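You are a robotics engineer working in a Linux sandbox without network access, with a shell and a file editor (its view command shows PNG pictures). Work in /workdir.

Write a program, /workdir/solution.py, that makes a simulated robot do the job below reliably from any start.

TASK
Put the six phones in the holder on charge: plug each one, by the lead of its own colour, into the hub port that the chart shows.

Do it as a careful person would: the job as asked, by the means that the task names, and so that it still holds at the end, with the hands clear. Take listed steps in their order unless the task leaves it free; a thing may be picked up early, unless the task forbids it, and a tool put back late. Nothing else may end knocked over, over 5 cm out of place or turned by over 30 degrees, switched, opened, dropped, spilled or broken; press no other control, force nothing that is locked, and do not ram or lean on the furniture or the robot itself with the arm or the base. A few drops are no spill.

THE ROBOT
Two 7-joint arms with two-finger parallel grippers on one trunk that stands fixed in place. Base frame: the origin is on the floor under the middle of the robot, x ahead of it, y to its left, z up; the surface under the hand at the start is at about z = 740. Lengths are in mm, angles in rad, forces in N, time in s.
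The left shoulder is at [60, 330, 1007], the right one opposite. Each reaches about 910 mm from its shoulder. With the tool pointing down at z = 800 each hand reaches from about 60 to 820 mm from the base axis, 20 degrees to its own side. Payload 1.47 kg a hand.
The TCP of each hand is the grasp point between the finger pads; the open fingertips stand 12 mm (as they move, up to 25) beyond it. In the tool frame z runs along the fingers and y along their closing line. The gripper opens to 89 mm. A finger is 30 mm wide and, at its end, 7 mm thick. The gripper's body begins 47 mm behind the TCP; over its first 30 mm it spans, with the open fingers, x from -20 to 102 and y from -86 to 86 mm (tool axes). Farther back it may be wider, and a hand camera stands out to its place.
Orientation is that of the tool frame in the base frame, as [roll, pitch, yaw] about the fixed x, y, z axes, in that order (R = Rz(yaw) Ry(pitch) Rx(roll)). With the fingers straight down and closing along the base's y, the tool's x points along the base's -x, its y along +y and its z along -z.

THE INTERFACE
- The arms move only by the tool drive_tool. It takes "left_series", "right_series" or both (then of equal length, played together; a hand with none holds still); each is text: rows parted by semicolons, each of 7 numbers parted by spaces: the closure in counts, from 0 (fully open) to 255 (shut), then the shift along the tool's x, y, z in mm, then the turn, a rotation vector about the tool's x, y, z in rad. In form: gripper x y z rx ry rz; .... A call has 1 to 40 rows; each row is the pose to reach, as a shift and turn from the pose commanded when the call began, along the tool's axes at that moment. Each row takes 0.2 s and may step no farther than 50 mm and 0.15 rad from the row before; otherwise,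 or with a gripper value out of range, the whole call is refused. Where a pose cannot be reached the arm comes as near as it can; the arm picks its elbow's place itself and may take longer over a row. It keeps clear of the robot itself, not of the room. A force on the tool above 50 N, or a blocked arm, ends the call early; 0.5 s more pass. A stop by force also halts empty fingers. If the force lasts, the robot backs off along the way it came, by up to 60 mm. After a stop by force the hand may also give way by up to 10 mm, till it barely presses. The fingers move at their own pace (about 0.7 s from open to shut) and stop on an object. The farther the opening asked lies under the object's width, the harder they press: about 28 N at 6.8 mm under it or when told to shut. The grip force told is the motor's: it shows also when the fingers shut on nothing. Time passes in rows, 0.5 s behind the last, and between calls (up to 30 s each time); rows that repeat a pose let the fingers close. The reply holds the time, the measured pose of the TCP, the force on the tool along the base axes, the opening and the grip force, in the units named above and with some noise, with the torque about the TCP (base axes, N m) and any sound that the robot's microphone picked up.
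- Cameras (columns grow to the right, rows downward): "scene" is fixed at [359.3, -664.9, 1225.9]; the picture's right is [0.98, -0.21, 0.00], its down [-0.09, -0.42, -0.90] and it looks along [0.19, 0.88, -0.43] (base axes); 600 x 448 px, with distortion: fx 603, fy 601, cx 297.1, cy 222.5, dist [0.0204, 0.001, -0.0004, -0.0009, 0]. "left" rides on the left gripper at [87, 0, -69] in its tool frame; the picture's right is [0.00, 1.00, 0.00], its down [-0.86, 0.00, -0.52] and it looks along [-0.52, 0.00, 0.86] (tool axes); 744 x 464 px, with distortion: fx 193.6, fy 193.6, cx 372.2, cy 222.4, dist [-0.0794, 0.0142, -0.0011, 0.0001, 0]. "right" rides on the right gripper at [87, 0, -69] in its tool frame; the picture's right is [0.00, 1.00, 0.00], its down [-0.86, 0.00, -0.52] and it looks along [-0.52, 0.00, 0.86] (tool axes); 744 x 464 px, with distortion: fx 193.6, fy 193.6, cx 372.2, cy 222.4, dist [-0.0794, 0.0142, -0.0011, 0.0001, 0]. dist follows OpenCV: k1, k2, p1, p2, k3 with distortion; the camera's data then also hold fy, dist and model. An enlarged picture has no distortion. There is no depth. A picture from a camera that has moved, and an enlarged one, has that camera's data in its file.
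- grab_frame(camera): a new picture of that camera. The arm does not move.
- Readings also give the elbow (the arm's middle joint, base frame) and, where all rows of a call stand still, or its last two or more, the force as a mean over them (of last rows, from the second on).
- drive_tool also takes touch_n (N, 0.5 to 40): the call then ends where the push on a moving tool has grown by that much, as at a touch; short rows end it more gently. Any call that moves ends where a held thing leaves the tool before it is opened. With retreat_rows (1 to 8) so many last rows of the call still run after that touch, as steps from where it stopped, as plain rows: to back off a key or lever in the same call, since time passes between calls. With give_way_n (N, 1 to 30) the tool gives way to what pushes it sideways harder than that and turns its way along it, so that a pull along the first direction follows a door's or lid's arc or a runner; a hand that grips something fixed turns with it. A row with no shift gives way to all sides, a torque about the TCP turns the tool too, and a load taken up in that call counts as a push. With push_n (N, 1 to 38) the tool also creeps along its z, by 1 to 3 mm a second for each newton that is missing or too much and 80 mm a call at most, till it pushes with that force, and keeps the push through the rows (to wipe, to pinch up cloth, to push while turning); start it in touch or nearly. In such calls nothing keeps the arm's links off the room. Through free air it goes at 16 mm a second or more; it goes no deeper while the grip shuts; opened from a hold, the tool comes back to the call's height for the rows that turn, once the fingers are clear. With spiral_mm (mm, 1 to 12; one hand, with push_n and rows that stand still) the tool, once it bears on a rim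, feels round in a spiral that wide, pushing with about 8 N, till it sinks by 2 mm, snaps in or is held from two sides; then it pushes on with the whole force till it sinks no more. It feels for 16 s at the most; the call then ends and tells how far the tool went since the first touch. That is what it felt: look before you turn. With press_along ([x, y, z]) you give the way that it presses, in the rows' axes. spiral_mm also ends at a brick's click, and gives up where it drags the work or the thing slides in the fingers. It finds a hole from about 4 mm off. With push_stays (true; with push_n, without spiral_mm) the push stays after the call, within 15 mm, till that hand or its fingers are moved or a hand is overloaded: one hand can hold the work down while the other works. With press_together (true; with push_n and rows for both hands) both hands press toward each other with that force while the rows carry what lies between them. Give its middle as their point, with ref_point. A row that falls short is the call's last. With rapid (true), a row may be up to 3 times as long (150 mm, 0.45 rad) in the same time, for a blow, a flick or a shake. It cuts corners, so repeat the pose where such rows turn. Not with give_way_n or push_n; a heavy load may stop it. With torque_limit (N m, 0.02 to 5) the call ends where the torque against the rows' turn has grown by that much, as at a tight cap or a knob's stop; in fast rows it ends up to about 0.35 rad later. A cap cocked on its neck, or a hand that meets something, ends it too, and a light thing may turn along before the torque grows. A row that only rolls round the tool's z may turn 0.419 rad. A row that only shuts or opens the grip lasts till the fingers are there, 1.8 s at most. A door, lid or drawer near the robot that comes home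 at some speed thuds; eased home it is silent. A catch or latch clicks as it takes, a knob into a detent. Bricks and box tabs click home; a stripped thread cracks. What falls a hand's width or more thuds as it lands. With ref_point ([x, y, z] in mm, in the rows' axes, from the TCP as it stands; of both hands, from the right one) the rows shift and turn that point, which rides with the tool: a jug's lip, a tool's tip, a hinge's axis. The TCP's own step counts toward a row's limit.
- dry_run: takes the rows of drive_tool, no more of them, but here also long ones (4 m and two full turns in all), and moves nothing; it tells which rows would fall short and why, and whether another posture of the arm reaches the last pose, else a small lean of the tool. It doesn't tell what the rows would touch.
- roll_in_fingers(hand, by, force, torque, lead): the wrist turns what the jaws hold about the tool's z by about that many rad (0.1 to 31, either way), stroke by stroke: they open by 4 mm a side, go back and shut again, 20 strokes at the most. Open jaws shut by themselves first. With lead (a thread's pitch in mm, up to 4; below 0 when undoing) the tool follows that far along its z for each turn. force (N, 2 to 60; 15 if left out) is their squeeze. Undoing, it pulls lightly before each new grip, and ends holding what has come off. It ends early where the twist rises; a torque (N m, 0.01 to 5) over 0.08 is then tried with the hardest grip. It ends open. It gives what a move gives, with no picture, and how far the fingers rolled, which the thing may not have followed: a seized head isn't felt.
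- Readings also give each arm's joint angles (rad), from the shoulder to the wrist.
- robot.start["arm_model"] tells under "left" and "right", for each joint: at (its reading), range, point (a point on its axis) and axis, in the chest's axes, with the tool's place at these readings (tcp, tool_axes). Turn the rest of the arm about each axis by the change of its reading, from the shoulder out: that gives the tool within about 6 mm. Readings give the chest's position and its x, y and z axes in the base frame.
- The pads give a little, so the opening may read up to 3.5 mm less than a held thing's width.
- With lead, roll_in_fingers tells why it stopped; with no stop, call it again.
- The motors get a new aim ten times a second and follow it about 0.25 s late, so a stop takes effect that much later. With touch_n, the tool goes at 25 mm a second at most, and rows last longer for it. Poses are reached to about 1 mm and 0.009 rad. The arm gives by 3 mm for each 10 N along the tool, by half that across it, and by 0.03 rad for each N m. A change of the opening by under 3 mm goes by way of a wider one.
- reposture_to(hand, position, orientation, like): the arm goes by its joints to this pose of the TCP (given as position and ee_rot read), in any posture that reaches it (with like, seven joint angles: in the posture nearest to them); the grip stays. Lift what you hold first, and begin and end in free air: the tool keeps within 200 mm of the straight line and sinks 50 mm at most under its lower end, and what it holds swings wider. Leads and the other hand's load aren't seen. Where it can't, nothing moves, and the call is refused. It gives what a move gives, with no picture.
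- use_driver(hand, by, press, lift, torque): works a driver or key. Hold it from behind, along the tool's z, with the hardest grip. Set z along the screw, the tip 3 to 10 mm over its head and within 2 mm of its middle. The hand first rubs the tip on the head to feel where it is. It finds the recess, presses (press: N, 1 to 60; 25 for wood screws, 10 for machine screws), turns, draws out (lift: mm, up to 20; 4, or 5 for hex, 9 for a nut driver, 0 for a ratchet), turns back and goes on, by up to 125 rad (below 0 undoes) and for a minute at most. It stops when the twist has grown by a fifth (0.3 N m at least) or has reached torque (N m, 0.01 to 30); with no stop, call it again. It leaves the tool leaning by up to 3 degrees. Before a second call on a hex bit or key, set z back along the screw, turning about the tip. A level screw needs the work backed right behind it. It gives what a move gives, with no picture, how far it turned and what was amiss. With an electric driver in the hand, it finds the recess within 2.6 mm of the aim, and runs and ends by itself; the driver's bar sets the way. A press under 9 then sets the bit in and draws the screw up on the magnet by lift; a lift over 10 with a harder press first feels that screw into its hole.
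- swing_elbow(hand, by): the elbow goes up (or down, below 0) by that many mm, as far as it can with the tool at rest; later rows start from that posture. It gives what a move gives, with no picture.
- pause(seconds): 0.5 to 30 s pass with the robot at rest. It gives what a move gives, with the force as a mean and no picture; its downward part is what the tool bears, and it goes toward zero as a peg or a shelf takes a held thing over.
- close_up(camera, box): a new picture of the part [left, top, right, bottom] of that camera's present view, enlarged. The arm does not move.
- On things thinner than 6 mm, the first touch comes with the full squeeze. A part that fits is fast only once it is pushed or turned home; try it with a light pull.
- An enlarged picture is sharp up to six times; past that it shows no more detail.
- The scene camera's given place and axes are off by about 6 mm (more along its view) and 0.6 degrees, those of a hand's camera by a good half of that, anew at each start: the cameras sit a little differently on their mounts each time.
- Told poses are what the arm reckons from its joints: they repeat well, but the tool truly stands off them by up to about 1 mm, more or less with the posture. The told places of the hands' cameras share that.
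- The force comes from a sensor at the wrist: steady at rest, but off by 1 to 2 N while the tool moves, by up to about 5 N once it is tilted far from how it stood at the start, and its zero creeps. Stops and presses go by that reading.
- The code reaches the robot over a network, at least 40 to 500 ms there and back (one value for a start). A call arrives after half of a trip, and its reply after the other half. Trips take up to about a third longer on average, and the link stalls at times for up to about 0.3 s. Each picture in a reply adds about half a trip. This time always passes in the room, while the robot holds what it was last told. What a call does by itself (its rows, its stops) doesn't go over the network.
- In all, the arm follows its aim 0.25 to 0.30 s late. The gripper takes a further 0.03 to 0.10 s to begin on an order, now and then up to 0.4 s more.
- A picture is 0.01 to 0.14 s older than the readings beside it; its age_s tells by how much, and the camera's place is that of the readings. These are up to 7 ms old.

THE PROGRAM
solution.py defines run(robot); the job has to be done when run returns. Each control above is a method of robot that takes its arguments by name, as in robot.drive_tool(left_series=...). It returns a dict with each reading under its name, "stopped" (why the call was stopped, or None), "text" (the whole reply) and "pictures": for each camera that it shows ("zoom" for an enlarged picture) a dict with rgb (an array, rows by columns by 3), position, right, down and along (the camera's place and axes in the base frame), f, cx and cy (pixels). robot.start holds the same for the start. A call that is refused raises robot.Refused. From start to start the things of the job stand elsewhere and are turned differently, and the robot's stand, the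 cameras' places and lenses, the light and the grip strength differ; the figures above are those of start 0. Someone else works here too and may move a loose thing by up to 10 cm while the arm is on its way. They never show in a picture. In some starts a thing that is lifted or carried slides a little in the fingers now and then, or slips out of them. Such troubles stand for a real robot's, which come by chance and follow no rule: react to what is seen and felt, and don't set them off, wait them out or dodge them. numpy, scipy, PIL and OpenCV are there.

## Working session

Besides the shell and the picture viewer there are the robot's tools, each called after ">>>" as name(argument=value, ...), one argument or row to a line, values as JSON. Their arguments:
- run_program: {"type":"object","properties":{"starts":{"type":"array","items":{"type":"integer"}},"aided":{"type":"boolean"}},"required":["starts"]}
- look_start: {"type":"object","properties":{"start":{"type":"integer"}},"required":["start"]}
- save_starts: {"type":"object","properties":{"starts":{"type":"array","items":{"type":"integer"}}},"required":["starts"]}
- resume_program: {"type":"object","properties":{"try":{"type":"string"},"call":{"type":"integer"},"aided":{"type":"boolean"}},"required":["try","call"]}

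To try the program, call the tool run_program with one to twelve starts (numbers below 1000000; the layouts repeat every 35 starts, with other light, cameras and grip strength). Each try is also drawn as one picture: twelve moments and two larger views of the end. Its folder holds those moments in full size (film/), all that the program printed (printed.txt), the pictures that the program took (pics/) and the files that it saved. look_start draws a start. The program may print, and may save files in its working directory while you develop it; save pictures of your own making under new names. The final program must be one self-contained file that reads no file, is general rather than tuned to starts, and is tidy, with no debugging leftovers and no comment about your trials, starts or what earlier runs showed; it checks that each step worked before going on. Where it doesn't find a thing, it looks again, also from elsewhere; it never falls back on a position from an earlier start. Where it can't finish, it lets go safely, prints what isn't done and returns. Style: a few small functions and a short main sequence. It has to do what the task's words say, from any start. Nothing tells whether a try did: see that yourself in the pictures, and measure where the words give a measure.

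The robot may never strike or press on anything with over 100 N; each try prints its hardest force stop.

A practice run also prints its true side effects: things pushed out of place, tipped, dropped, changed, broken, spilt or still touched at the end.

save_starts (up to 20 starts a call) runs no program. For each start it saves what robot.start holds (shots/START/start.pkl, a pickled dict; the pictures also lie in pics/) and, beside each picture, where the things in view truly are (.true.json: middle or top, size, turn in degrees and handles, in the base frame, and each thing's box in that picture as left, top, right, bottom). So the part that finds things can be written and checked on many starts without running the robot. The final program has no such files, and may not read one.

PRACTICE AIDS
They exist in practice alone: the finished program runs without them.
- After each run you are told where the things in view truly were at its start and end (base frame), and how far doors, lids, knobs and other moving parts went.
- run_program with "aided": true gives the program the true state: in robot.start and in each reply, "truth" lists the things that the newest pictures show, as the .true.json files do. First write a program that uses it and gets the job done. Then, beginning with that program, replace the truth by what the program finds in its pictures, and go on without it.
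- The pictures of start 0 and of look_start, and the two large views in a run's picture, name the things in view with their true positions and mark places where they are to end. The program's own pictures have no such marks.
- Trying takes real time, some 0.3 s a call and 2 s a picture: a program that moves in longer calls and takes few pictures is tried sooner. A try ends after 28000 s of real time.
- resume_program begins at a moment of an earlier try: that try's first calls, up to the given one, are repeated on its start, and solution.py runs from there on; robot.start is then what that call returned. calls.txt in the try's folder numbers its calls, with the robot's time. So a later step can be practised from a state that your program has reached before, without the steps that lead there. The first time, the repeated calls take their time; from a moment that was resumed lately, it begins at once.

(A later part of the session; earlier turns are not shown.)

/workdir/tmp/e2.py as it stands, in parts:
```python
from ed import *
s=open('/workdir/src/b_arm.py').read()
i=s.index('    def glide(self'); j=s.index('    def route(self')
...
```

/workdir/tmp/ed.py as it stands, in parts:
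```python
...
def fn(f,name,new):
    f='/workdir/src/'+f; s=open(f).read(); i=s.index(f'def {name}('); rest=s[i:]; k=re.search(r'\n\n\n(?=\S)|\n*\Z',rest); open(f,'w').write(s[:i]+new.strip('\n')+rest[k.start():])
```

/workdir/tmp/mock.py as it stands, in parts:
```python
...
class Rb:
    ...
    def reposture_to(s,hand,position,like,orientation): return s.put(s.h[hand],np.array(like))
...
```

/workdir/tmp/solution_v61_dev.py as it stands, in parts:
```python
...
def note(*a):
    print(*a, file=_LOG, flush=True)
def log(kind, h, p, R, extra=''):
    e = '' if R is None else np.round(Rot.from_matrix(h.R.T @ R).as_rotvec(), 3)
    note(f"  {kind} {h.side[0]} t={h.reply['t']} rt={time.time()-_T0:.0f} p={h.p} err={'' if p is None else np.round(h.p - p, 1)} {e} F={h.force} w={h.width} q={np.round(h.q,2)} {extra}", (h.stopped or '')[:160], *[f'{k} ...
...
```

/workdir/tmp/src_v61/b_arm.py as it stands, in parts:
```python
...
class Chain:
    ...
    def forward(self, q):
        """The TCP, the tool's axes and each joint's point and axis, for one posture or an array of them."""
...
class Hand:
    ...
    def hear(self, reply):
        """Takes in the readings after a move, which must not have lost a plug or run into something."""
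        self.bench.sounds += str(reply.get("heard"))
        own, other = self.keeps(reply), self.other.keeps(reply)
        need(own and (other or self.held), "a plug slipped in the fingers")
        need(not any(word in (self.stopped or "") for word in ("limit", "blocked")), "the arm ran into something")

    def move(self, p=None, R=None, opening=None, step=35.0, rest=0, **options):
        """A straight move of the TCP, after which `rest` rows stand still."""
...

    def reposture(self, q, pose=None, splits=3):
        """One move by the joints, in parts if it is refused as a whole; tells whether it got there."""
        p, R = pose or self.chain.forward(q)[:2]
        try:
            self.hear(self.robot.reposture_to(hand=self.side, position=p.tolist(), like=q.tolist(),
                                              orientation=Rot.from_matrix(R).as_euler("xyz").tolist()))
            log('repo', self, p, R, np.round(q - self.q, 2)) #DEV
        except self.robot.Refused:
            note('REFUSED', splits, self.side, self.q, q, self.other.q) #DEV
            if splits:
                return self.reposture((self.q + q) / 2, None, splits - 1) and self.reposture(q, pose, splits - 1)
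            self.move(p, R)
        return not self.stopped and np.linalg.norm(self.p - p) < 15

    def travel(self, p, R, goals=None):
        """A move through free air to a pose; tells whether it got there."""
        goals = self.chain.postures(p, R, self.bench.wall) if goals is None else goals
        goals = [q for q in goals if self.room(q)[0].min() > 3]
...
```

```bash
cd /workdir && cat src/f_lead.py src/f_survey.py src/g_pick.py
```

```text
class End:
    """One plug of a lead, with the socket that it belongs in, the colour round that socket and its hand."""

    def __init__(self, hand, colour, kind, at, face):
        self.hand, self.colour, self.kind, self.at, self.face, self.done = hand, colour, kind, at, face, False

    def __str__(self):
        return f"the {self.colour} lead's plug for the {'hub' if self.kind is WIDE else 'phone'}"


class Lead:
    """A lead with its two ends, the hub's first, and the hand on whose side it lies."""

    def __init__(self, hand, colour, port, socket, kind):
        self.hand, self.colour, self.moved, self.tried, self.failures, self.trouble = hand, colour, False, [], 0, None
        self.port, self.phone = End(hand.other, colour, WIDE, port, "white"), End(hand, colour, kind, socket, colour)
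        self.ends = [self.port, self.phone]

    @property
    def loose(self):
        return [end for end in self.ends if not end.done]

    @property
    def done(self):
        return not self.loose


def rise(hand, height=TABLE + 175):
    place = np.array([*hand.p[:2], height])
    if hand.p[2] < height and (hand.glide([hand.q], hand.R, place) or not hand.shift(place, hand.R)):
        hand.move(place, step=25)


def park(hand):
    """Takes the hand up and out of the way."""
    place = hand.bench.hub * [0, 1, 1] + [400, 310 * hand.sign, 260]
    if np.linalg.norm(hand.p - place) > 20:
        rise(hand)
        hand.travel(place, frame([0.2, 0, -1], X))


def sight_hub(hands):
    """A first place for the hub, from the pictures at the start or else from above the table."""
    hub, score = max((find_hub(View(hand.lens, hand)) for hand in hands), key=lambda found: found[1])
    for eye in ([480, 0, 1080], [420, -100, 1120], [540, 60, 1120]):
        if score < 0.62 and hands[0].aim(np.array(eye), np.array([*eye[:2], TABLE])):
            hub, score = find_hub(hands[0].look(around(np.array([*eye[:2], TABLE]), 400, 400, 0)))
    need(score >= 0.62, "the hub is not to be seen")
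    return hub


def calibrate(hand):
    """Finds the camera's mount and colour cast, and the hub, from three views of the ports; returns the first."""
    bench, views, side = hand.bench, [], hand.sign * Y
    for eye, target, up in ((-60 * X + 70 * side + 200 * Z, -60 * X + 70 * side, X),
                            (-110 * X + 20 * side + 190 * Z, 30 * X + 20 * side, X),
                            (-100 * X + 60 * side + 190 * Z, 40 * X + 60 * side, -X)):
        if hand.aim(bench.hub + eye, bench.hub + target, up):
            views.append(hand.look(around(bench.hub - 15 * X, 35, 125, 0)))
    hand.white = hub_white(need(views, "the hub is out of reach")[0], bench.hub)
    for view in views:
        view.white = hand.white
    hand.mount, bench.hub, heading = fit_ports(views, bench.hub)
    bench.heading = heading if abs(heading) > 0.02 else 0.0
    bench.update()
    return views[0].place(hand.mount)


def survey_phones(hand):
    """The sockets of the phones on the hand's side, from as many views as it takes."""
    hub, views, phones = hand.bench.hub, [], {}
    for x, y in ((130, 50), (130, 150), (100, 100), (150, 0)):
        if 2 * len(phones) < len(PAINTS) and hand.aim(hub + [x, y * hand.sign, 290], hub + [x + 30, y * hand.sign, 0]):
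            views.append(hand.look(around(hub + [160, 110 * hand.sign, 95], 20, 115, 0)))
            phones = {c: s for c, s in find_phones(views, hub).items() if (s[0][1] - hub[1]) * hand.sign > 0}
    return phones


def survey_chart(hand, hub_view):
    """The port for each colour."""
    bench = hand.bench
    for eye in ([0, 0, 290], [40, -50, 320], [-40, 30, 260]):
        if hand.aim(bench.hub + eye, bench.hub + [330, 0, 50]):
            chart = hand.look(bench.hub + np.array([[290, 280, 80], [290, -280, 80], [370, 0, 370]]))
            ports = read_chart(chart, hub_view, bench.hub + PORTS @ turn(Z * bench.heading).T)
            if ports:
                return ports
    raise Setback("the chart cannot be read")


def survey(hands):
    """Finds the hub, the phones and the chart, and lists the leads from the middle outward."""
    bench, phones = hands[0].bench, {}
    if bench.hub is None:
        bench.hub = sight_hub(hands)
        bench.update()
    for hand in hands:
        park(hand.other)
        hub_view = calibrate(hand)
        phones[hand] = survey_phones(hand)
    ports = survey_chart(hand, hub_view)
    leads = [Lead(hand, colour, ports[colour], *socket) for hand in hands for colour, socket in phones[hand].items()]
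    bench.leads = sorted(leads, key=lambda lead: abs(lead.phone.at[1] - bench.hub[1] + 15))
    bench.update()
    need(len(leads) == len(PAINTS), "its phone is not to be seen")


def sits(hand, end):
    """Whether a hand's camera shows an end's plug standing over its socket."""
    view, body = hand.look(around(end.at + 15 * Z, 15, 15, 25)), sheet(end.at + 20 * Z, 6, 3, 1.0, Z, Y)
    dump(f'{tag()}_inspect_{end.colour}', view, socket=end.at); note('inspect', end, round(find_socket(view, end.at, end.kind, end.face, 3)[1], 2), round(float(view.sample(body, view.paint(end.colour)).mean()), 2)) #DEV
    return find_socket(view, end.at, end.kind, end.face, 3)[1] < 0.85 and view.sample(body, view.paint(end.colour)).max() > 0.3


def inspect(hand):
    """Looks whether the plugs of the leads on the hand's side are still in their sockets."""
    bench = hand.bench
    park(hand.other)
    need(hand.aim(bench.hub + [0, 70 * hand.sign, 330], bench.hub + [70, 70 * hand.sign, 0]), "there is no view")
    for end in (end for lead in bench.leads if lead.hand is hand for end in lead.ends if end.done):
        end.done = sits(hand, end)
    bench.update()


# A grip on a lying plug: with the camera over its lead (1) or over its tip (-1), and the tool's lean and roll.
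Grip = namedtuple("Grip", "way lean roll")
FIRM_GRIPS = [Grip(1, lean, roll) for roll in (0, 0.12, -0.12) for lean in (0.21, 0.32, 0.45)]
TURNED_GRIPS = [Grip(-1, lean, 0) for lean in (0, 0.25)]
CLIMB = 150 * Z


def detour(lead, end, plug):
    """How much more work it makes if an end's hand picks the lead up by that plug or stretch of cable."""
    return (0.2 if lead.moved else 0.6) * (end is lead.port) + 0.35 * ((plug.kind is not end.kind) + (plug.kind is CABLE))


def search(lead):
    """The ways to pick a lead up, the best first: the end whose hand does it, and a plug or a stretch of cable."""
    kinds, found = [end.kind for end in lead.loose], []
    tries = lambda plug: sum(np.linalg.norm(middle_of(plug) - at) < 15 for at in lead.tried)
    wanted = lambda plug: plug.score > 0.6 and not tries(plug) and plug.kind in (kinds if lead.tried else kinds[-1:])
    spots = [(40, 160), (70, 290), (70, 30), (-70, 20), (-70, 220)]
    for x, y in spots[::-1] + [(-40, -170), (70, -170)] if lead.moved else spots:
        hand, spot = lead.hand if y > 0 else lead.hand.other, lead.hand.bench.hub + [x, y * lead.hand.sign, -30]
        if any(map(wanted, found)):
            break
        park(hand.other)
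        if hand.aim(spot + 300 * Z, spot - 40 * X):
            view = hand.look(around(spot + 30 * X, 130, 170, 0))
            found += lying_plugs(view, hand.bench, lead.colour, kinds)
            dump(f'{tag()}_search_{lead.colour}', view, plugs=found); note('search', x, y, [brief(p) for p in found if p.kind is not CABLE][-3:]) #DEV
            found += lying_cable(view, hand.bench, lead.colour)
    return sorted(itertools.product(lead.loose, found), key=lambda way: detour(lead, *way) + 0.5 * tries(way[1]) - way[1].score)


def grips_for(lead, end, plug):
    """An end's own plug is only taken so that it can be plugged in, the rest only from a lead that is all loose."""
    if plug.kind is end.kind:
        return [] if on_edge(plug) else FIRM_GRIPS
    return FIRM_GRIPS[:3] + TURNED_GRIPS if lead.loose == lead.ends else []


def gap(plug):
    """How far the fingers are open when they come down."""
    return max(spans(plug)[0] + 6, 13)


def grip_pose(plug, grip):
    """The TCP's pose for a lying plug: leaning over its lead, with the fingers short of its front."""
    R = turn(X * grip.roll) @ frame([np.sin(grip.lean), 0, -np.cos(grip.lean)], -grip.way * X)
    corners = around(24 * Z, 15, gap(plug) / 2 + 6, 0) @ R.T
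    p = [plug.kind.length / 2 - 3.5 - corners[:, 0].max(), 24 * -R[1, 2], -spans(plug)[1] / 2 - corners[:, 2].min()]
    return middle_of(plug) + level_axes(plug) @ p, level_axes(plug) @ R


def postures_for(hand, p, R, opening):
    """Postures from which the hand can come down to a low pose, if that is clear of everything."""
    middles, radii = hand_balls(p + np.outer([3, 30, 60, 90], Z), R, opening)
    if (distance(middles, hand.bench.boxes) - radii).min() < 1:
        return []
    return hand.glide(hand.choices(p, R), R, p + CLIMB)


def approach(lead, ways):
    """Takes a hand over the lead in the first of the ways that has a grip clear of everything; returns it and that grip."""
    for end, plug in ways:
        lead.tried.append(middle_of(plug))
        for grip in grips_for(lead, end, plug):
            hand, (p, R) = end.hand, grip_pose(plug, grip)
            park(hand.other)
            if hand.travel(p + CLIMB, R, postures_for(hand, p, R, gap(plug))):
                note('grip', hand.side, plug.kind.name, grip) #DEV
                hand.move(p + 45 * Z, R, step=30)
                return end, plug, grip
    raise Setback("it lies out of sight or out of reach")


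def close_look(lead, hand, plug):
    """The plug, or the stretch of cable, as it shows from just above."""
    view = hand.look(around(middle_of(plug), 36, 36, 0))
    if plug.kind is CABLE:
        stretches = lying_cable(view, hand.bench, lead.colour)
        seen = [s if s.axes[:, 0] @ plug.axes[:, 0] > 0 else flipped(s) for s in stretches]
    else:
        middle = middle_of(plug) - (view.eye - plug.at) / (view.eye - plug.at)[2] * (spans(plug)[1] - plug.kind.thick) / 2
        seen = [settle(view, plug.colour, [end.kind for end in lead.loose], middle, level_axes(plug)[:, 0])]
    dump(f'{tag()}_close_{plug.colour}', view, plugs=seen, guess=plug); [note('close', brief(s), 'moved', np.round(s.at - plug.at, 1), truth_of(view, s)) for s in sorted(seen, key=lambda s: np.linalg.norm(s.at - plug.at))[:1]] #DEV
    seen = need([s for s in seen if s.score > 0.4], "it does not lie where it seemed to")
    return min(seen, key=lambda s: np.linalg.norm(s.at - plug.at))


def reach_for(lead):
    """Brings a hand over a lead, anew if that lies otherwise than it seemed; returns its end, the plug and the grip."""
    ways = search(lead)
    for _ in range(3):
        end, first, grip = approach(lead, ways)
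        plug = close_look(lead, end.hand, first)
        if np.linalg.norm(plug.at - first.at) < 12 and plug.axes[:, 0] @ first.axes[:, 0] > 0.9 and grip in grips_for(lead, end, plug):
            return end, plug, grip
        rise(end.hand)
        ways = [(end, plug)] + [way for way in ways if way[1] is not first]
    raise Setback("it does not lie where it seemed to")


def touch_down(hand, p, R, opening):
    """Lowers the fingers beside a plug till they touch; returns how far over the table that is."""
    hand.move(p + 16 * Z, R, opening, step=20, rest=1)
    hand.move(p - 4 * Z, R, step=3, touch_n=3)
    note('touch', round(hand.p[2] - p[2], 1)) #DEV
    height = hand.p[2] - p[2]
    hand.move(p + (height + 0.7) * Z)
    return height


def close_on(hand, plug):
    """Closes the fingers on a plug, which they turn square to them."""
    at, way = (hand.R.T @ v * [1, 0, 1] for v in (middle_of(plug) - hand.p, plug.axes[:, 0]))
    hand.move(opening=0, rest=1)
    note('width', hand.width) #DEV
    need(hand.width > 1.5, "the fingers missed it")
    hand.held = plug._replace(at=at + plug.kind.length / 2 * unit(way), axes=frame(np.cross(way, Y), way))
    hand.firm = -1.0 < hand.width - plug.kind.width < 0.6


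def release(hand):
    """Opens the fingers a little."""
    hand.held = None
    hand.move(opening=hand.width + 6, rest=1)


def fetch(lead):
    """Picks a lead up from the table: by a plug that the same hand will plug in, else by whatever can be had."""
    for end in lead.loose:
        end.hand.move(opening=30)
    end, plug, grip = reach_for(lead)
    height = touch_down(end.hand, *grip_pose(plug, grip), gap(plug))
    need(height < (5.5 if len(lead.tried) > 2 else 2.8), "something lies close beside it")
    close_on(end.hand, plug)
    end.hand.firm &= plug.kind is end.kind and height < 2.8
    lead.moved, lead.tried = True, []
    rise(end.hand, end.hand.p[2] + CLIMB[2])
```

```bash
cd /workdir && cat src/h_hang.py src/i_seat.py src/y_main.py src/z_dev.py
```

```text
def station(hand):
    """Where a hand lets a plug hang for the other one, and the level way along which that one comes."""
    hub = hand.bench.hub
    out = max(hand.sign * hub[1] + 165, 120)
    return np.array([hub[0] - 50, hand.sign * out, hub[2] + 55]), turn(Z * hand.sign * max(0.25, out / 620))[:, 0]


def trailing(hand, way, lean):
    """The tool's axes with which the held lead leaves the fingers backward from a level way."""
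    return frame(lean * way - Z, way * np.sign(hand.held.axes[0, 0]))


def hang(hand, turned=0.0, dangle=None):
    """Lifts the held lead until it hangs free, and brings its lower plug, so far from the TCP, gently to the station."""
    spot, way = station(hand)
    way, elbow = turn(Z * turned) @ way, hand.chain.elbow
    top, R = spot + 45 * way + 430 * Z if dangle is None else spot - dangle, trailing(hand, way, 0.75)
    upright = [q for q in hand.choices(top, R) if q[5] > 0 and abs(elbow(q)[1]) > 200 and elbow(q)[2] > 1200]
    for share in (0, 0.4, 0.7, 1):
        lift = np.array([*(hand.p + share * (top - hand.p))[:2], top[2]])
        low = lift - 180 * Z * (hand.p[2] < top[2] - 80)
        if hand.travel(low, R, hand.glide(upright, R, lift, low)):
            if share: note('share', share) #DEV
            for p in (lift, top):
                hand.move(p, R, step=np.linalg.norm(p - hand.p) / 12.5 + 0.1)
            return
    raise Setback("it cannot be lifted")


def put_down(hand, spot, way):
    """Lays what the hand holds on the table, with the lead trailing backward from a level way."""
    R = trailing(hand, way, 0.25)
    if hand.travel(spot + CLIMB, R, hand.glide(hand.choices(spot, R), R, spot + CLIMB)):
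        hand.move(spot + 10 * Z, step=20)
        hand.move(spot - 10 * Z, step=4, touch_n=3)
    else: note('DROP') #DEV
    release(hand)
    rise(hand)


def lay_out(hand):
    """Lays the lead that a hand holds along the clear strip before the hub, from the hand's side across the middle."""
    middle, way = hand.bench.hub * [1, 0.5, 1] - 100 * X, -hand.sign * Y
    park(hand.other)
    hang(hand)
    for out, lean in ((220, 0.25), (200, 0.5), (170, 0)):
        start, R = middle - out * way + 400 * Z, trailing(hand, way, lean)
        landed = start + 50 * way - 110 * Z
        if hand.travel(start, R, hand.glide(hand.choices(landed, R), R, start)):
            note('lay', 220 - out, lean) #DEV
            hand.hear(hand.robot.pause(seconds=4.0))
            hand.move(landed, step=10)
            break
    put_down(hand, middle + 70 * way, way)


def air_pose(plug, back=0.0, lean=0.25):
    """The TCP's pose for a plug that points down, or so far before it: the fingers reach past it, short of its front."""
    R = frame([np.sin(lean), 0, -np.cos(lean)], -X)
    return plug.at + plug.axes @ ([-3, 0, back - 10] - R @ [-15, 0, 24]), plug.axes @ R


def seated(end):
    """An end's plug as it sits in its socket."""
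    return Plug(end.colour, end.kind, end.at + Z, turn(Z * end.hand.bench.heading) @ frame(-X, -Z))


def bring(end, p, R):
    """Travels to a pose, best with the wrist bent up and in a posture that gets to an end's port as well."""
    hand, goals = end.hand, end.hand.choices(p, R)
    best = [q for q in goals if q[5] > 0.6 and (end.kind is not WIDE or hand.reaches(*air_pose(seated(end)), q, 10, ARM))]
    if not best: note('STRAIGHT', end, hand.q, *goals) #DEV
    return hand.travel(p, R, best) or hand.travel(p, R, goals)


def toward(plug, way):
    """The plug with that side as its top which looks against a level way."""
    if plug.kind is ROUND:
        return plug._replace(axes=frame(np.cross(plug.axes[:, 0], np.cross(plug.axes[:, 0], way)), plug.axes[:, 0]))
    return plug._replace(axes=plug.axes * ([1, 1, 1] if plug.axes[:, 2] @ way < 0 else [1, -1, -1]))


def still_view(hand, points, colour):
    """A picture taken once nothing of that colour swings in it any more."""
    view = hand.look(points)
    for _ in range(12):
        hand.hear(hand.robot.pause(seconds=1.0))
        last, view = view, hand.look(points)
        note('hang', hand.reply['t'], (abs(view.paint(colour) - last.paint(colour)) > 0.5).mean().round(5)) #DEV
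        if (abs(view.paint(colour) - last.paint(colour)) > 0.5).mean() < 0.002:
            break
    return view


def sight_hanging(end):
    """The end's hanging plug, or None, from two views side by side, and the second of these."""
    hand, (spot, way) = end.hand, station(end.hand.other)
    p, R = air_pose(Plug(end.colour, end.kind, spot + 50 * Z, frame(-way, -Z)), 110)
    need(any(bring(end, p + side * hand.sign * np.cross(Z, way), R) for side in (80, -80)), "the other hand cannot get to it")
    views = [still_view(hand, around(spot + 20 * Z, 40, 40, 70), end.colour)]
    hand.move(p, R, rest=1)
    views.append(hand.look(around(spot + 20 * Z, 40, 40, 70)))
    plug = hanging_plug(views, end.colour, end.kind, spot, way)
    [dump(f'{tag()}_hang_{end.colour}', view, plugs=[plug] if plug else [], spot=spot, way=way) for view in views]; note('pair', plug and (np.round(plug.at - spot, 1), np.round(Rot.from_matrix(frame(-way, -Z).T @ toward(plug, way).axes).as_rotvec(), 2), round(float(plug.score), 2), truth_of(views[1], plug))) #DEV
    return plug, views[1]


def askew(plug, way):
    """How far a hanging plug is turned from facing a hand that comes along a level way."""
    facing = -toward(plug, way).axes[:, 2]
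    return np.arctan2(np.cross(way, facing)[2], way @ facing)


def lean_for(hand, plug):
    """A lean with which the hand can take a hanging plug without a change of posture; or None."""
    way = station(hand.other)[1]
    clear = lambda lean: all(hand.reaches(*air_pose(toward(plug, way), back, lean), hand.q, 5) for back in (0, 40))
    return next(filter(clear, (0.25, 0.4, 0.12)), None) if abs(askew(plug, way)) < 0.5 else None


def present(holder, plug, turned):
    """Turns and shifts the hanging lead so that the other hand can take its plug; returns the holder's new turn."""
    spot, way = station(holder)
    turns = [holder.sign * ((holder.sign * (turned - askew(plug, way) + extra) + 2.3) % np.pi - 2.3)
             for extra in (0, 0.25, -0.25, 0.45, -0.45)]
    fits = lambda new: lean_for(holder.other, plug._replace(at=spot, axes=turn(Z * (new - turned)) @ plug.axes))
    new = next(filter(fits, turns), turns[0])
    note('present', round(turned, 2), round(new, 2), fits(new)) #DEV
    hang(holder, new, turn(Z * (new - turned)) @ (plug.at - holder.p))
    return new


def take(end, plug, view, lean):
    """The end's hand closes on its hanging plug, after a look from near by."""
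    hand, way = end.hand, station(end.hand.other)[1]
    need(hand.shift(*air_pose(toward(plug, way), 40, lean)), "its plug hangs out of reach")
    near = hand.look(around(middle_of(plug), 22, 22, 28))
    plug = toward(fit_plug([view, near], fit_plug([near], plug, HANGING), HANGING), way)
    dump(f'{tag()}_near_{end.colour}', near, plugs=[plug]); note('near', lean, np.round(Rot.from_matrix(frame(-way, -Z).T @ plug.axes).as_rotvec(), 2), round(plug.score, 2), truth_of(near, plug)) #DEV
    need(plug.score > 0.4, "its plug does not hang where it seemed to")
    hand.move(*air_pose(plug, 0, lean), step=15, rest=1)
    close_on(hand, plug)


def hand_over(end, misses):
    """Lets the lead hang by its other plug, turned otherwise after a miss, and takes this end's with its own hand."""
    holder = end.hand.other
    turned = -1.0 * holder.sign * misses
    end.hand.move(opening=50)
    park(end.hand)
    hang(holder, turned)
    for _ in range(3):
        plug, view = sight_hanging(end)
        lean = lean_for(end.hand, need(plug, "no plug hangs from it"))
        if lean:
            take(end, plug, view, lean)
            holder.firm &= end.kind is WIDE
            return
        turned = present(holder, plug, turned)
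    raise Setback("its plug hangs out of reach")


def make_way(lead):
    """With a plug in each hand: slackens the lead, and leaves room for the wide plug to go to its port."""
    holder = lead.phone.hand
    gets_to = lambda p: np.linalg.norm(holder.p - p) < 20 or holder.shift(p, holder.R) or holder.travel(p, holder.R)
    need(any(gets_to(lead.port.at + [30, 125 * holder.sign, z]) for z in (335, 365, 395, 425)), "it cannot be slackened")


def hand_down(holder):
    """With a plug in each hand: lays the upper one on the table, as the other hand makes room."""
    taker, (spot, way) = holder.other, station(holder)
    for dip in (0.8, 4):
        aside = taker.p + [0, 130 * taker.sign, 20], frame(X - dip * Z, Z)
        if any(holder.shift(holder.p + [x, y * holder.sign, -100], holder.R) for x, y in ((0, 0), (50, 0), (40, 40))):
            taker.shift(*aside) or taker.travel(*aside)
        else: note('SHORT lowering') #DEV
    put_down(holder, spot - 55 * Z, way)


def over(end, height, aside=0.0):
    """The TCP's pose that holds an end's plug upright, with its tip so high over its socket or a place beside that."""
    held = end.hand.held
    R = seated(end).axes @ held.axes.T
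    return end.at + aside + height * Z - R @ (held.at + held.kind.tip * held.axes[:, 0]), R


def depth(end):
    """How far the plug's tip is below the rim of its socket."""
    return (over(end, 0)[0] - end.hand.p)[2]


def sight_held(hand):
    """Looks how the plug sits in the fingers, as far as that shows across the line of sight."""
    held = hand.held
    plug = held._replace(at=hand.p + hand.R @ held.at, axes=hand.R @ held.axes)
    view = hand.look(around(middle_of(plug), 14, 14, 24))
    shift, score = sideways_shift(view, plug)
    dump(f'{tag()}_held_{held.colour}', view, plugs=[plug._replace(at=plug.at + shift)], guess=plug); note('held', round(score, 2), 'moved', np.round(shift, 1), truth_of(view, plug)) #DEV
    if score > 0.35:
        hand.held = held._replace(at=held.at + hand.R.T @ shift)


def feel_held(end, side):
    """Touches the plug's tip on the face beside its socket, which tells how it sits along the line of sight."""
    hand, aside = end.hand, side * (-14 * X if end.kind is WIDE else 12 * end.hand.sign * Y)
    hand.move(*over(end, 8, aside), step=20, rest=1)
    hand.move(*over(end, -10, aside), step=2, touch_n=3)
    note('poke', round(depth(end), 1), (hand.stopped or '')[:30]) #DEV
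    need(hand.stopped, "the face round its socket is not to be felt")
    sight = middle_of(hand.held) - hand.camera[0]
    hand.held = hand.held._replace(at=hand.held.at + sight * depth(end) / (hand.R @ sight)[2])


def sight_socket(end):
    """Looks past the held plug where its socket is; tells whether that shows free."""
    end.hand.move(*over(end, 22), step=20, rest=1)
    view = end.hand.look(around(end.at + 15 * Z, 10, 14, 22))
    at, score = find_socket(view, end.at, end.kind, end.face, [7, 4])
    dump(f'{tag()}_socket_{end.colour}', view, socket=at); note('socket', np.round(at - end.at, 1), round(score, 2), 'HIDDEN' * (score < 0.75)) #DEV
    if score > 0.4 + 0.05 * np.linalg.norm(at - end.at):
        end.at = at
    return score > 0.75


def sweep(end):
    """Wipes a cable that lies over the socket backward with the plug's tip."""
    for height, ahead in ((8, -20), (2, -20)):
        end.hand.move(*over(end, height, ahead * X), step=10)
    end.hand.move(*over(end, 2, 9 * X), step=4, touch_n=3)
    end.hand.move(*over(end, 2), step=5)


def regrip(hand, higher):
    """Takes hold of a standing plug anew, somewhat higher."""
    place, held = hand.p + higher * Z, hand.held
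    release(hand)
    for _ in range(2):
        hand.move(place)
    hand.held = held._replace(at=held.at + higher * held.axes[:, 0])
    hand.move(opening=0, rest=1)


def push_home(end, snapped):
    """Feels for the socket under the plug and pushes it in, with a new grip if need be."""
    hand = end.hand
    hand.move(*over(end, -2), step=2, touch_n=3)
    note('rim', round(depth(end), 1), (hand.stopped or '')[:30]) #DEV
    if depth(end) > -1.8:
        hand.move(push_n=18, press_along=(hand.R.T @ -Z).tolist(), rest=2, spiral_mm=2.5)
        note('SEAT', end, round(depth(end), 1), 'snap' * snapped(), [v for k, v in hand.reply.items() if 'first touch' in k], (hand.stopped or '')[30:90]) #DEV
    if not snapped() and 3.5 < depth(end) < end.kind.tip + 16:
        regrip(hand, 4)
        note('AGAIN', hand.width) #DEV
        if not snapped():
            hand.move(push_n=24, press_along=(hand.R.T @ -Z).tolist(), rest=10)
    if snapped(): note('SNAPPED') #DEV


def hover(end):
    """The pose over a socket from which the held plug shows against a dark ground."""
    return over(end, 85 if end.kind is WIDE else 58)


def carry(end):
    """Takes an end's plug to where it hovers, in a posture that gets down from there, best with the lead on the inner side."""
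    hand, (p, R) = end.hand, hover(end)
    goals = hand.glide(hand.choices(over(end, -end.kind.tip)[0], R), R, p, p - 30 * X)
    inward = [q for q in goals if (hand.sign * hand.chain.forward(np.linspace(hand.q, q, 9))[1][:, 1, 0]).max() < 0.7]
    if not inward: note('OUTWARD', end, hand.q, *goals) #DEV
    return hand.travel(p - 30 * X, R, inward) or hand.travel(p - 30 * X, R, goals) or bring(end, p - 30 * X, R)


def seat(end, side):
    """Plugs in a plug that hovers over its socket; tells whether it sits."""
    hand = end.hand
    hand.move(*hover(end), step=15)
    sight_held(hand)
    free = sight_socket(end)
    feel_held(end, side)
    if not free:
        sweep(end)
    if free or sight_socket(end):
        hand.move(*over(end, 5), rest=1)
    else:
        sweep(end)
    above, before = over(end, 12), len(hand.bench.sounds)
    snapped = lambda: "snap" in hand.bench.sounds[before:]
    attempt(push_home, end, snapped)
    dump(f'{tag()}_seated_{end.colour}', view := hand.look(around(end.at + 15 * Z, 10, 14, 20))); note(truth_of(view, end)) #DEV
    if not snapped():
        hand.move(*above, step=8)
        need(hand.firm, "a plug slipped in the fingers")
    return snapped()


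def withdraw(hand):
    """Draws the fingers off a standing plug, and straight back from under its lead."""
    hand.move(hand.p + 16 * Z, step=8)
    hand.move(hand.p + [-60, 0, 30], step=15)
    place = np.array([hand.bench.hub[0] - 50, hand.p[1], hand.bench.hub[2] + 180])
    for R in (turn(Y * dip) @ hand.R for dip in (0, 0.4, 0.8, 1.1)):
        if place[0] < hand.p[0] and hand.reaches(place, R, hand.q, 10) and hand.glide([hand.q], R, place):
            note('withdraw', hand.side, R[2, 2].round(2)) #DEV
            return hand.move(place, R, step=20)
    if place[0] < hand.p[0]: note('SHORT withdraw') #DEV


def plug_in(lead):
    """Plugs in the lead's next plug, which its hand holds, and lets go of it."""
    end = lead.loose[0]
    hand = end.hand
    clear = lambda: make_way(lead) if hand.other.held else park(hand.other)
    clear()
    need(hand.firm and carry(end), "its socket is out of reach")
    clear()
    end.done = need(hand.firm and (seat(end, 1) or seat(end, -1)), "its plug does not go in")
    before = len(hand.bench.sounds)
    release(hand)
    attempt(withdraw, hand)
    end.done = "pop" not in hand.bench.sounds[before:] or sits(hand, end)
    hand.bench.update()
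    need(end.done, "its plug came out again")


def unplug(end):
    """Takes a wide plug out of the hub again, so that its lead can be lifted by it."""
    hand, plug = end.hand, seated(end)
    p, R = air_pose(plug)
    before = p + [-35, 0, 5]
    park(hand.other)
    hand.move(opening=plug.kind.width + 6)
    goals = hand.glide(hand.choices(p, R), R, before)
    need(any(hand.travel(before + z * Z, R, hand.glide(goals, R, before + z * Z)) for z in (100, 150, 50)), "its port is out of reach")
    above = hand.p
    for place in (before, p):
        hand.move(place, R, step=15, rest=1)
    end.done = False
    hand.bench.update()
    close_on(hand, plug)
    hand.move(p + 16 * Z, step=4)
    hand.move(above, step=25)


def let_go(lead, hand):
    """Frees a hand without dropping the lead or pulling at a socket."""
    if hand.other.held and hand.p[2] > hand.other.p[2] + 250:
        hand_down(hand)
    elif hand.other.held or lead.phone.done:
        release(hand)
        hand.move(hand.p - 60 * hand.R[:, 2])
    elif lead.port.done:
        put_down(hand, hand.bench.hub + [-100, 290 * hand.sign, 0], hand.sign * Y)
    else:
        lay_out(hand)


def advance(lead, misses):
    """Does the next thing that a lead needs; after two misses in a row it gets a fresh start."""
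    held = [end for end in lead.ends if end.hand.held]
    amiss = [end for end in held if misses >= 2 or not end.hand.firm]
    note('=====', lead.colour, 'let_go' if amiss else 'plug_in' if held == lead.loose else 'hand_over' if held == [lead.phone] else 'MIRROR' if held else 'unplug' if misses % 2 and lead.port.done else 'fetch', misses, lead.hand.reply['t'], 'call', _CALLS[0]) #DEV
    if amiss:
        let_go(lead, amiss[0].hand)
    elif held == lead.loose:
        plug_in(lead)
    elif held:
        hand_over(lead.port if lead.phone in held else lead.phone, misses)
    elif lead.port.done and misses % 2:
        unplug(lead.port)
    else:
        fetch(lead)


def connect(lead):
    """Works on a lead until both of its plugs sit, or for so many steps; the hands end empty."""
    misses, hands = 0, [end.hand for end in lead.ends]
    for step in range(2 * STEPS):
        if lead.done or step >= STEPS and not any(hand.held for hand in hands):
            break
        trouble = attempt(advance, lead, misses)
        misses, lead.trouble = (misses + 1, trouble) if trouble else (0, lead.trouble)
        for hand in hands:
            if trouble and not hand.held:
                attempt(rise, hand)
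        if trouble or lead.done or lead.moved and not any(hand.held for hand in hands): dump(f'{tag()}_scene', View(lead.hand.robot.grab_frame(camera='scene')['pictures']['scene'], lead.hand)) #DEV
    lead.failures += not lead.done
    for hand in hands:
        if hand.held and attempt(let_go, lead, hand):
            attempt(release, hand)


def connect_all(hands):
    """Connects lead after lead, those that failed last, and looks at the plugs when one popped out and at the end."""
    bench = hands[0].bench
    for _ in range(ROUNDS * len(PAINTS)):
        waiting = [lead for lead in bench.leads if not lead.done and lead.failures < ROUNDS]
        if not waiting:
            return
        bench.sounds = ""
        connect(min(waiting, key=lambda lead: lead.failures))
        if "pop" in bench.sounds or all(lead.done or lead.failures == ROUNDS for lead in waiting):
            note('===== all inspect 0', hands[0].reply['t'], 'call', _CALLS[0]) #DEV
            for hand in hands:
                attempt(inspect, hand)


def report(leads, trouble):
    for colour in sorted(set(PAINTS) - {lead.colour for lead in leads}):
        print(f"Not done: the {colour} lead; {trouble}.")
    for lead in leads:
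        for end in lead.loose:
            print(f"Not done: {end}; {lead.trouble or 'it came out again'}.")
            note("Not done:", end, lead.trouble) #DEV


def run(robot):
    bench = Bench()
    left, right = hands = [Hand(robot, side, bench) for side in ("left", "right")]
    left.other, right.other = right, left
    trouble = attempt(survey, hands) and attempt(survey, hands)
    connect_all(hands)
    for hand in hands:
        if bench.hub is not None:
            attempt(park, hand)
    report(bench.leads, trouble)


_run = run
_CALLS = [0]
class _Count:
    def __init__(self, robot): self.r = robot; self.start = robot.start; self.Refused = robot.Refused
    def __getattr__(self, name):
        def call(**kw):
            out = getattr(self.r, name)(**kw); _CALLS[0] += 1
            if out.get('heard') and 'snap' != out['heard']: note('HEARD', out['heard'])
            if out.get('t', 0) > 2400: raise TimeoutError('dev limit')
            return out
        return call
def run(robot):
    import traceback
    np.set_printoptions(precision=2, suppress=True, linewidth=250)
    try:
        _run(_Count(robot))
    except Exception:
        note(traceback.format_exc()); print('CRASH', traceback.format_exc().strip().split('\n')[-1][:200])
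    note('END cpu', round(time.process_time()), 'real', round(time.time() - _T0))
```

```bash
cd /workdir && export PYTHONPATH=$PYTHONPATH:/workdir:/workdir/tmp && cat tmp/ed.py && python3 - <<'EOF'
from ed import *
fn('src/b_arm.py','reposture','''    def reposture(self, q, pose=None, splits=3):
        """A move by the joints, in halves if it is long or is refused; tells whether it got there."""
        p, R = pose or self.chain.forward(q)[:2]
        halves = lambda splits: self.reposture((self.q + q) / 2, None, splits) and self.reposture(q, pose, splits)
        if splits and np.abs(q - self.q).max() > 1.4:
            return halves(splits - 1)
        try:
            self.hear(self.robot.reposture_to(hand=self.side, position=p.tolist(), like=q.tolist(),
                                              orientation=Rot.from_matrix(R).as_euler("xyz").tolist()))
            log('repo', self, p, R, np.round(q - self.q, 2)) #DEV
        except self.robot.Refused:
            note('REFUSED', splits, self.side, self.q, q, self.other.q) #DEV
            if splits:
                return halves(splits - 1)
            self.move(p, R)
        return not self.stopped and np.linalg.norm(self.p - p) < 15
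''')
EOF
grep -n "def reposture" -A22 src/b_arm.py; cat tmp/rp.py | head -50
```

```text
import re
def sub(f,a,b):
    f='/workdir/src/'+f; s=open(f).read(); assert s.count(a)==1,(f,a,s.count(a)); open(f,'w').write(s.replace(a,b))
def fn(f,name,new):
    f='/workdir/src/'+f; s=open(f).read(); i=s.index(f'def {name}('); rest=s[i:]; k=re.search(r'\n\n\n(?=\S)|\n*\Z',rest); open(f,'w').write(s[:i]+new.strip('\n')+rest[k.start():])
236:    def reposture(self, q, pose=None, splits=3):
237-        """One move by the joints, in parts if it is refused as a whole; tells whether it got there."""
238-        p, R = pose or self.chain.forward(q)[:2]
239-        try:
240-            self.hear(self.robot.reposture_to(hand=self.side, position=p.tolist(), like=q.tolist(),
241-                                              orientation=Rot.from_matrix(R).as_euler("xyz").tolist()))
242-            log('repo', self, p, R, np.round(q - self.q, 2)) #DEV
243-        except self.robot.Refused:
244-            note('REFUSED', splits, self.side, self.q, q, self.other.q) #DEV
245-            if splits:
246-                return self.reposture((self.q + q) / 2, None, splits - 1) and self.reposture(q, pose, splits - 1)
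247-            self.move(p, R)
248-        return not self.stopped and np.linalg.norm(self.p - p) < 15
249-
250-    def travel(self, p, R, goals=None):
251-        """A move through free air to a pose; tells whether it got there."""
252-        goals = self.chain.postures(p, R, self.bench.wall) if goals is None else goals
253-        goals = [q for q in goals if self.room(q)[0].min() > 3]
254-        for goal in sorted(goals, key=lambda q: self.chain.strain(q) + self.chain.effort(self.q, q))[:3]:
255-            route = self.route(goal, 0) or self.route(goal, 150)
256-            if not route: note('NOROUTE', self.side, self.q, goal) #DEV
257-            if route and all(self.reposture(q) for q in route[:-1]) and self.reposture(goal, (p, R)):
258-                return True
from dv import *
import re
rows=[]; ref=[]
for f in sorted(glob.glob('runs/02[0-3]_*/log.txt')):
    last={}; pt=0; prev=''
    for l in open(f):
        m=re.match(r'\s+(move|repo) (\w) t=(\S+) rt=(\d+) .*? w=(\S+) q=\[(.*?)\] (\[(.*?)\])?',l)
        if l.startswith('REFUSED'):
            a=[np.array(x.split(),float) for x in re.findall(r'\[(.*?)\]',l)]; ref.append((f.split('/')[1],l.split()[1],l.split()[2],a[0],a[1],last.get(l.split()[2][0],(0,0))[1]))
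        if not m: prev='x'; continue
        q=np.array(m[6].split(),float); t=float(m[3])
        if m[1]=='repo' and m[2] in last:
            d=np.array(m[8].split(),float)
            rows.append((f.split('/')[1],t,m[2],t-pt,np.abs(q-last[m[2]][0]).max(),np.abs(d).max(),prev=='repo'+m[2],float(m[5]),last[m[2]][0],q,d))
        last[m[2]]=q,float(m[5]); pt=t; prev=m[1]+m[2]
print(len(rows),len(ref))
A=np.array([r[3:7] for r in rows],float)
for lo in np.arange(0,6,0.5):
    s=A[(A[:,1]>=lo)&(A[:,1]<lo+.5)&(A[:,3]>0)]
    if len(s): print(lo,len(s),np.percentile(s[:,0]-s[:,1],[0,10,50,90,99,100]))
print('mismatch')
for r in sorted(rows,key=lambda r:-r[5])[:14]: print(r[0],r[1],r[2],round(r[3],1),r[7],r[8],r[9],r[10])
print('slow')
for r in sorted([r for r in rows if r[6]],key=lambda r:-(r[3]-r[4]))[:12]: print(r[0],r[1],r[2],round(r[3],1),round(r[4],1),r[7],r[8],r[9])
pickle.dump((rows,ref),open('tmp/rp.pkl','wb'))Traceback (most recent call last):
  File "<stdin>", line 2, in <module>
  File "/workdir/tmp/ed.py", line 5, in fn
    f='/workdir/src/'+f; s=open(f).read(); i=s.index(f'def {name}('); rest=s[i:]; k=re.search(r'\n\n\n(?=\S)|\n*\Z',rest); open(f,'w').write(s[:i]+new.strip('\n')+rest[k.start():])
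                           ~~~~^^^
FileNotFoundError: [Errno 2] No such file or directory: '/workdir/src/src/b_arm.py'
```

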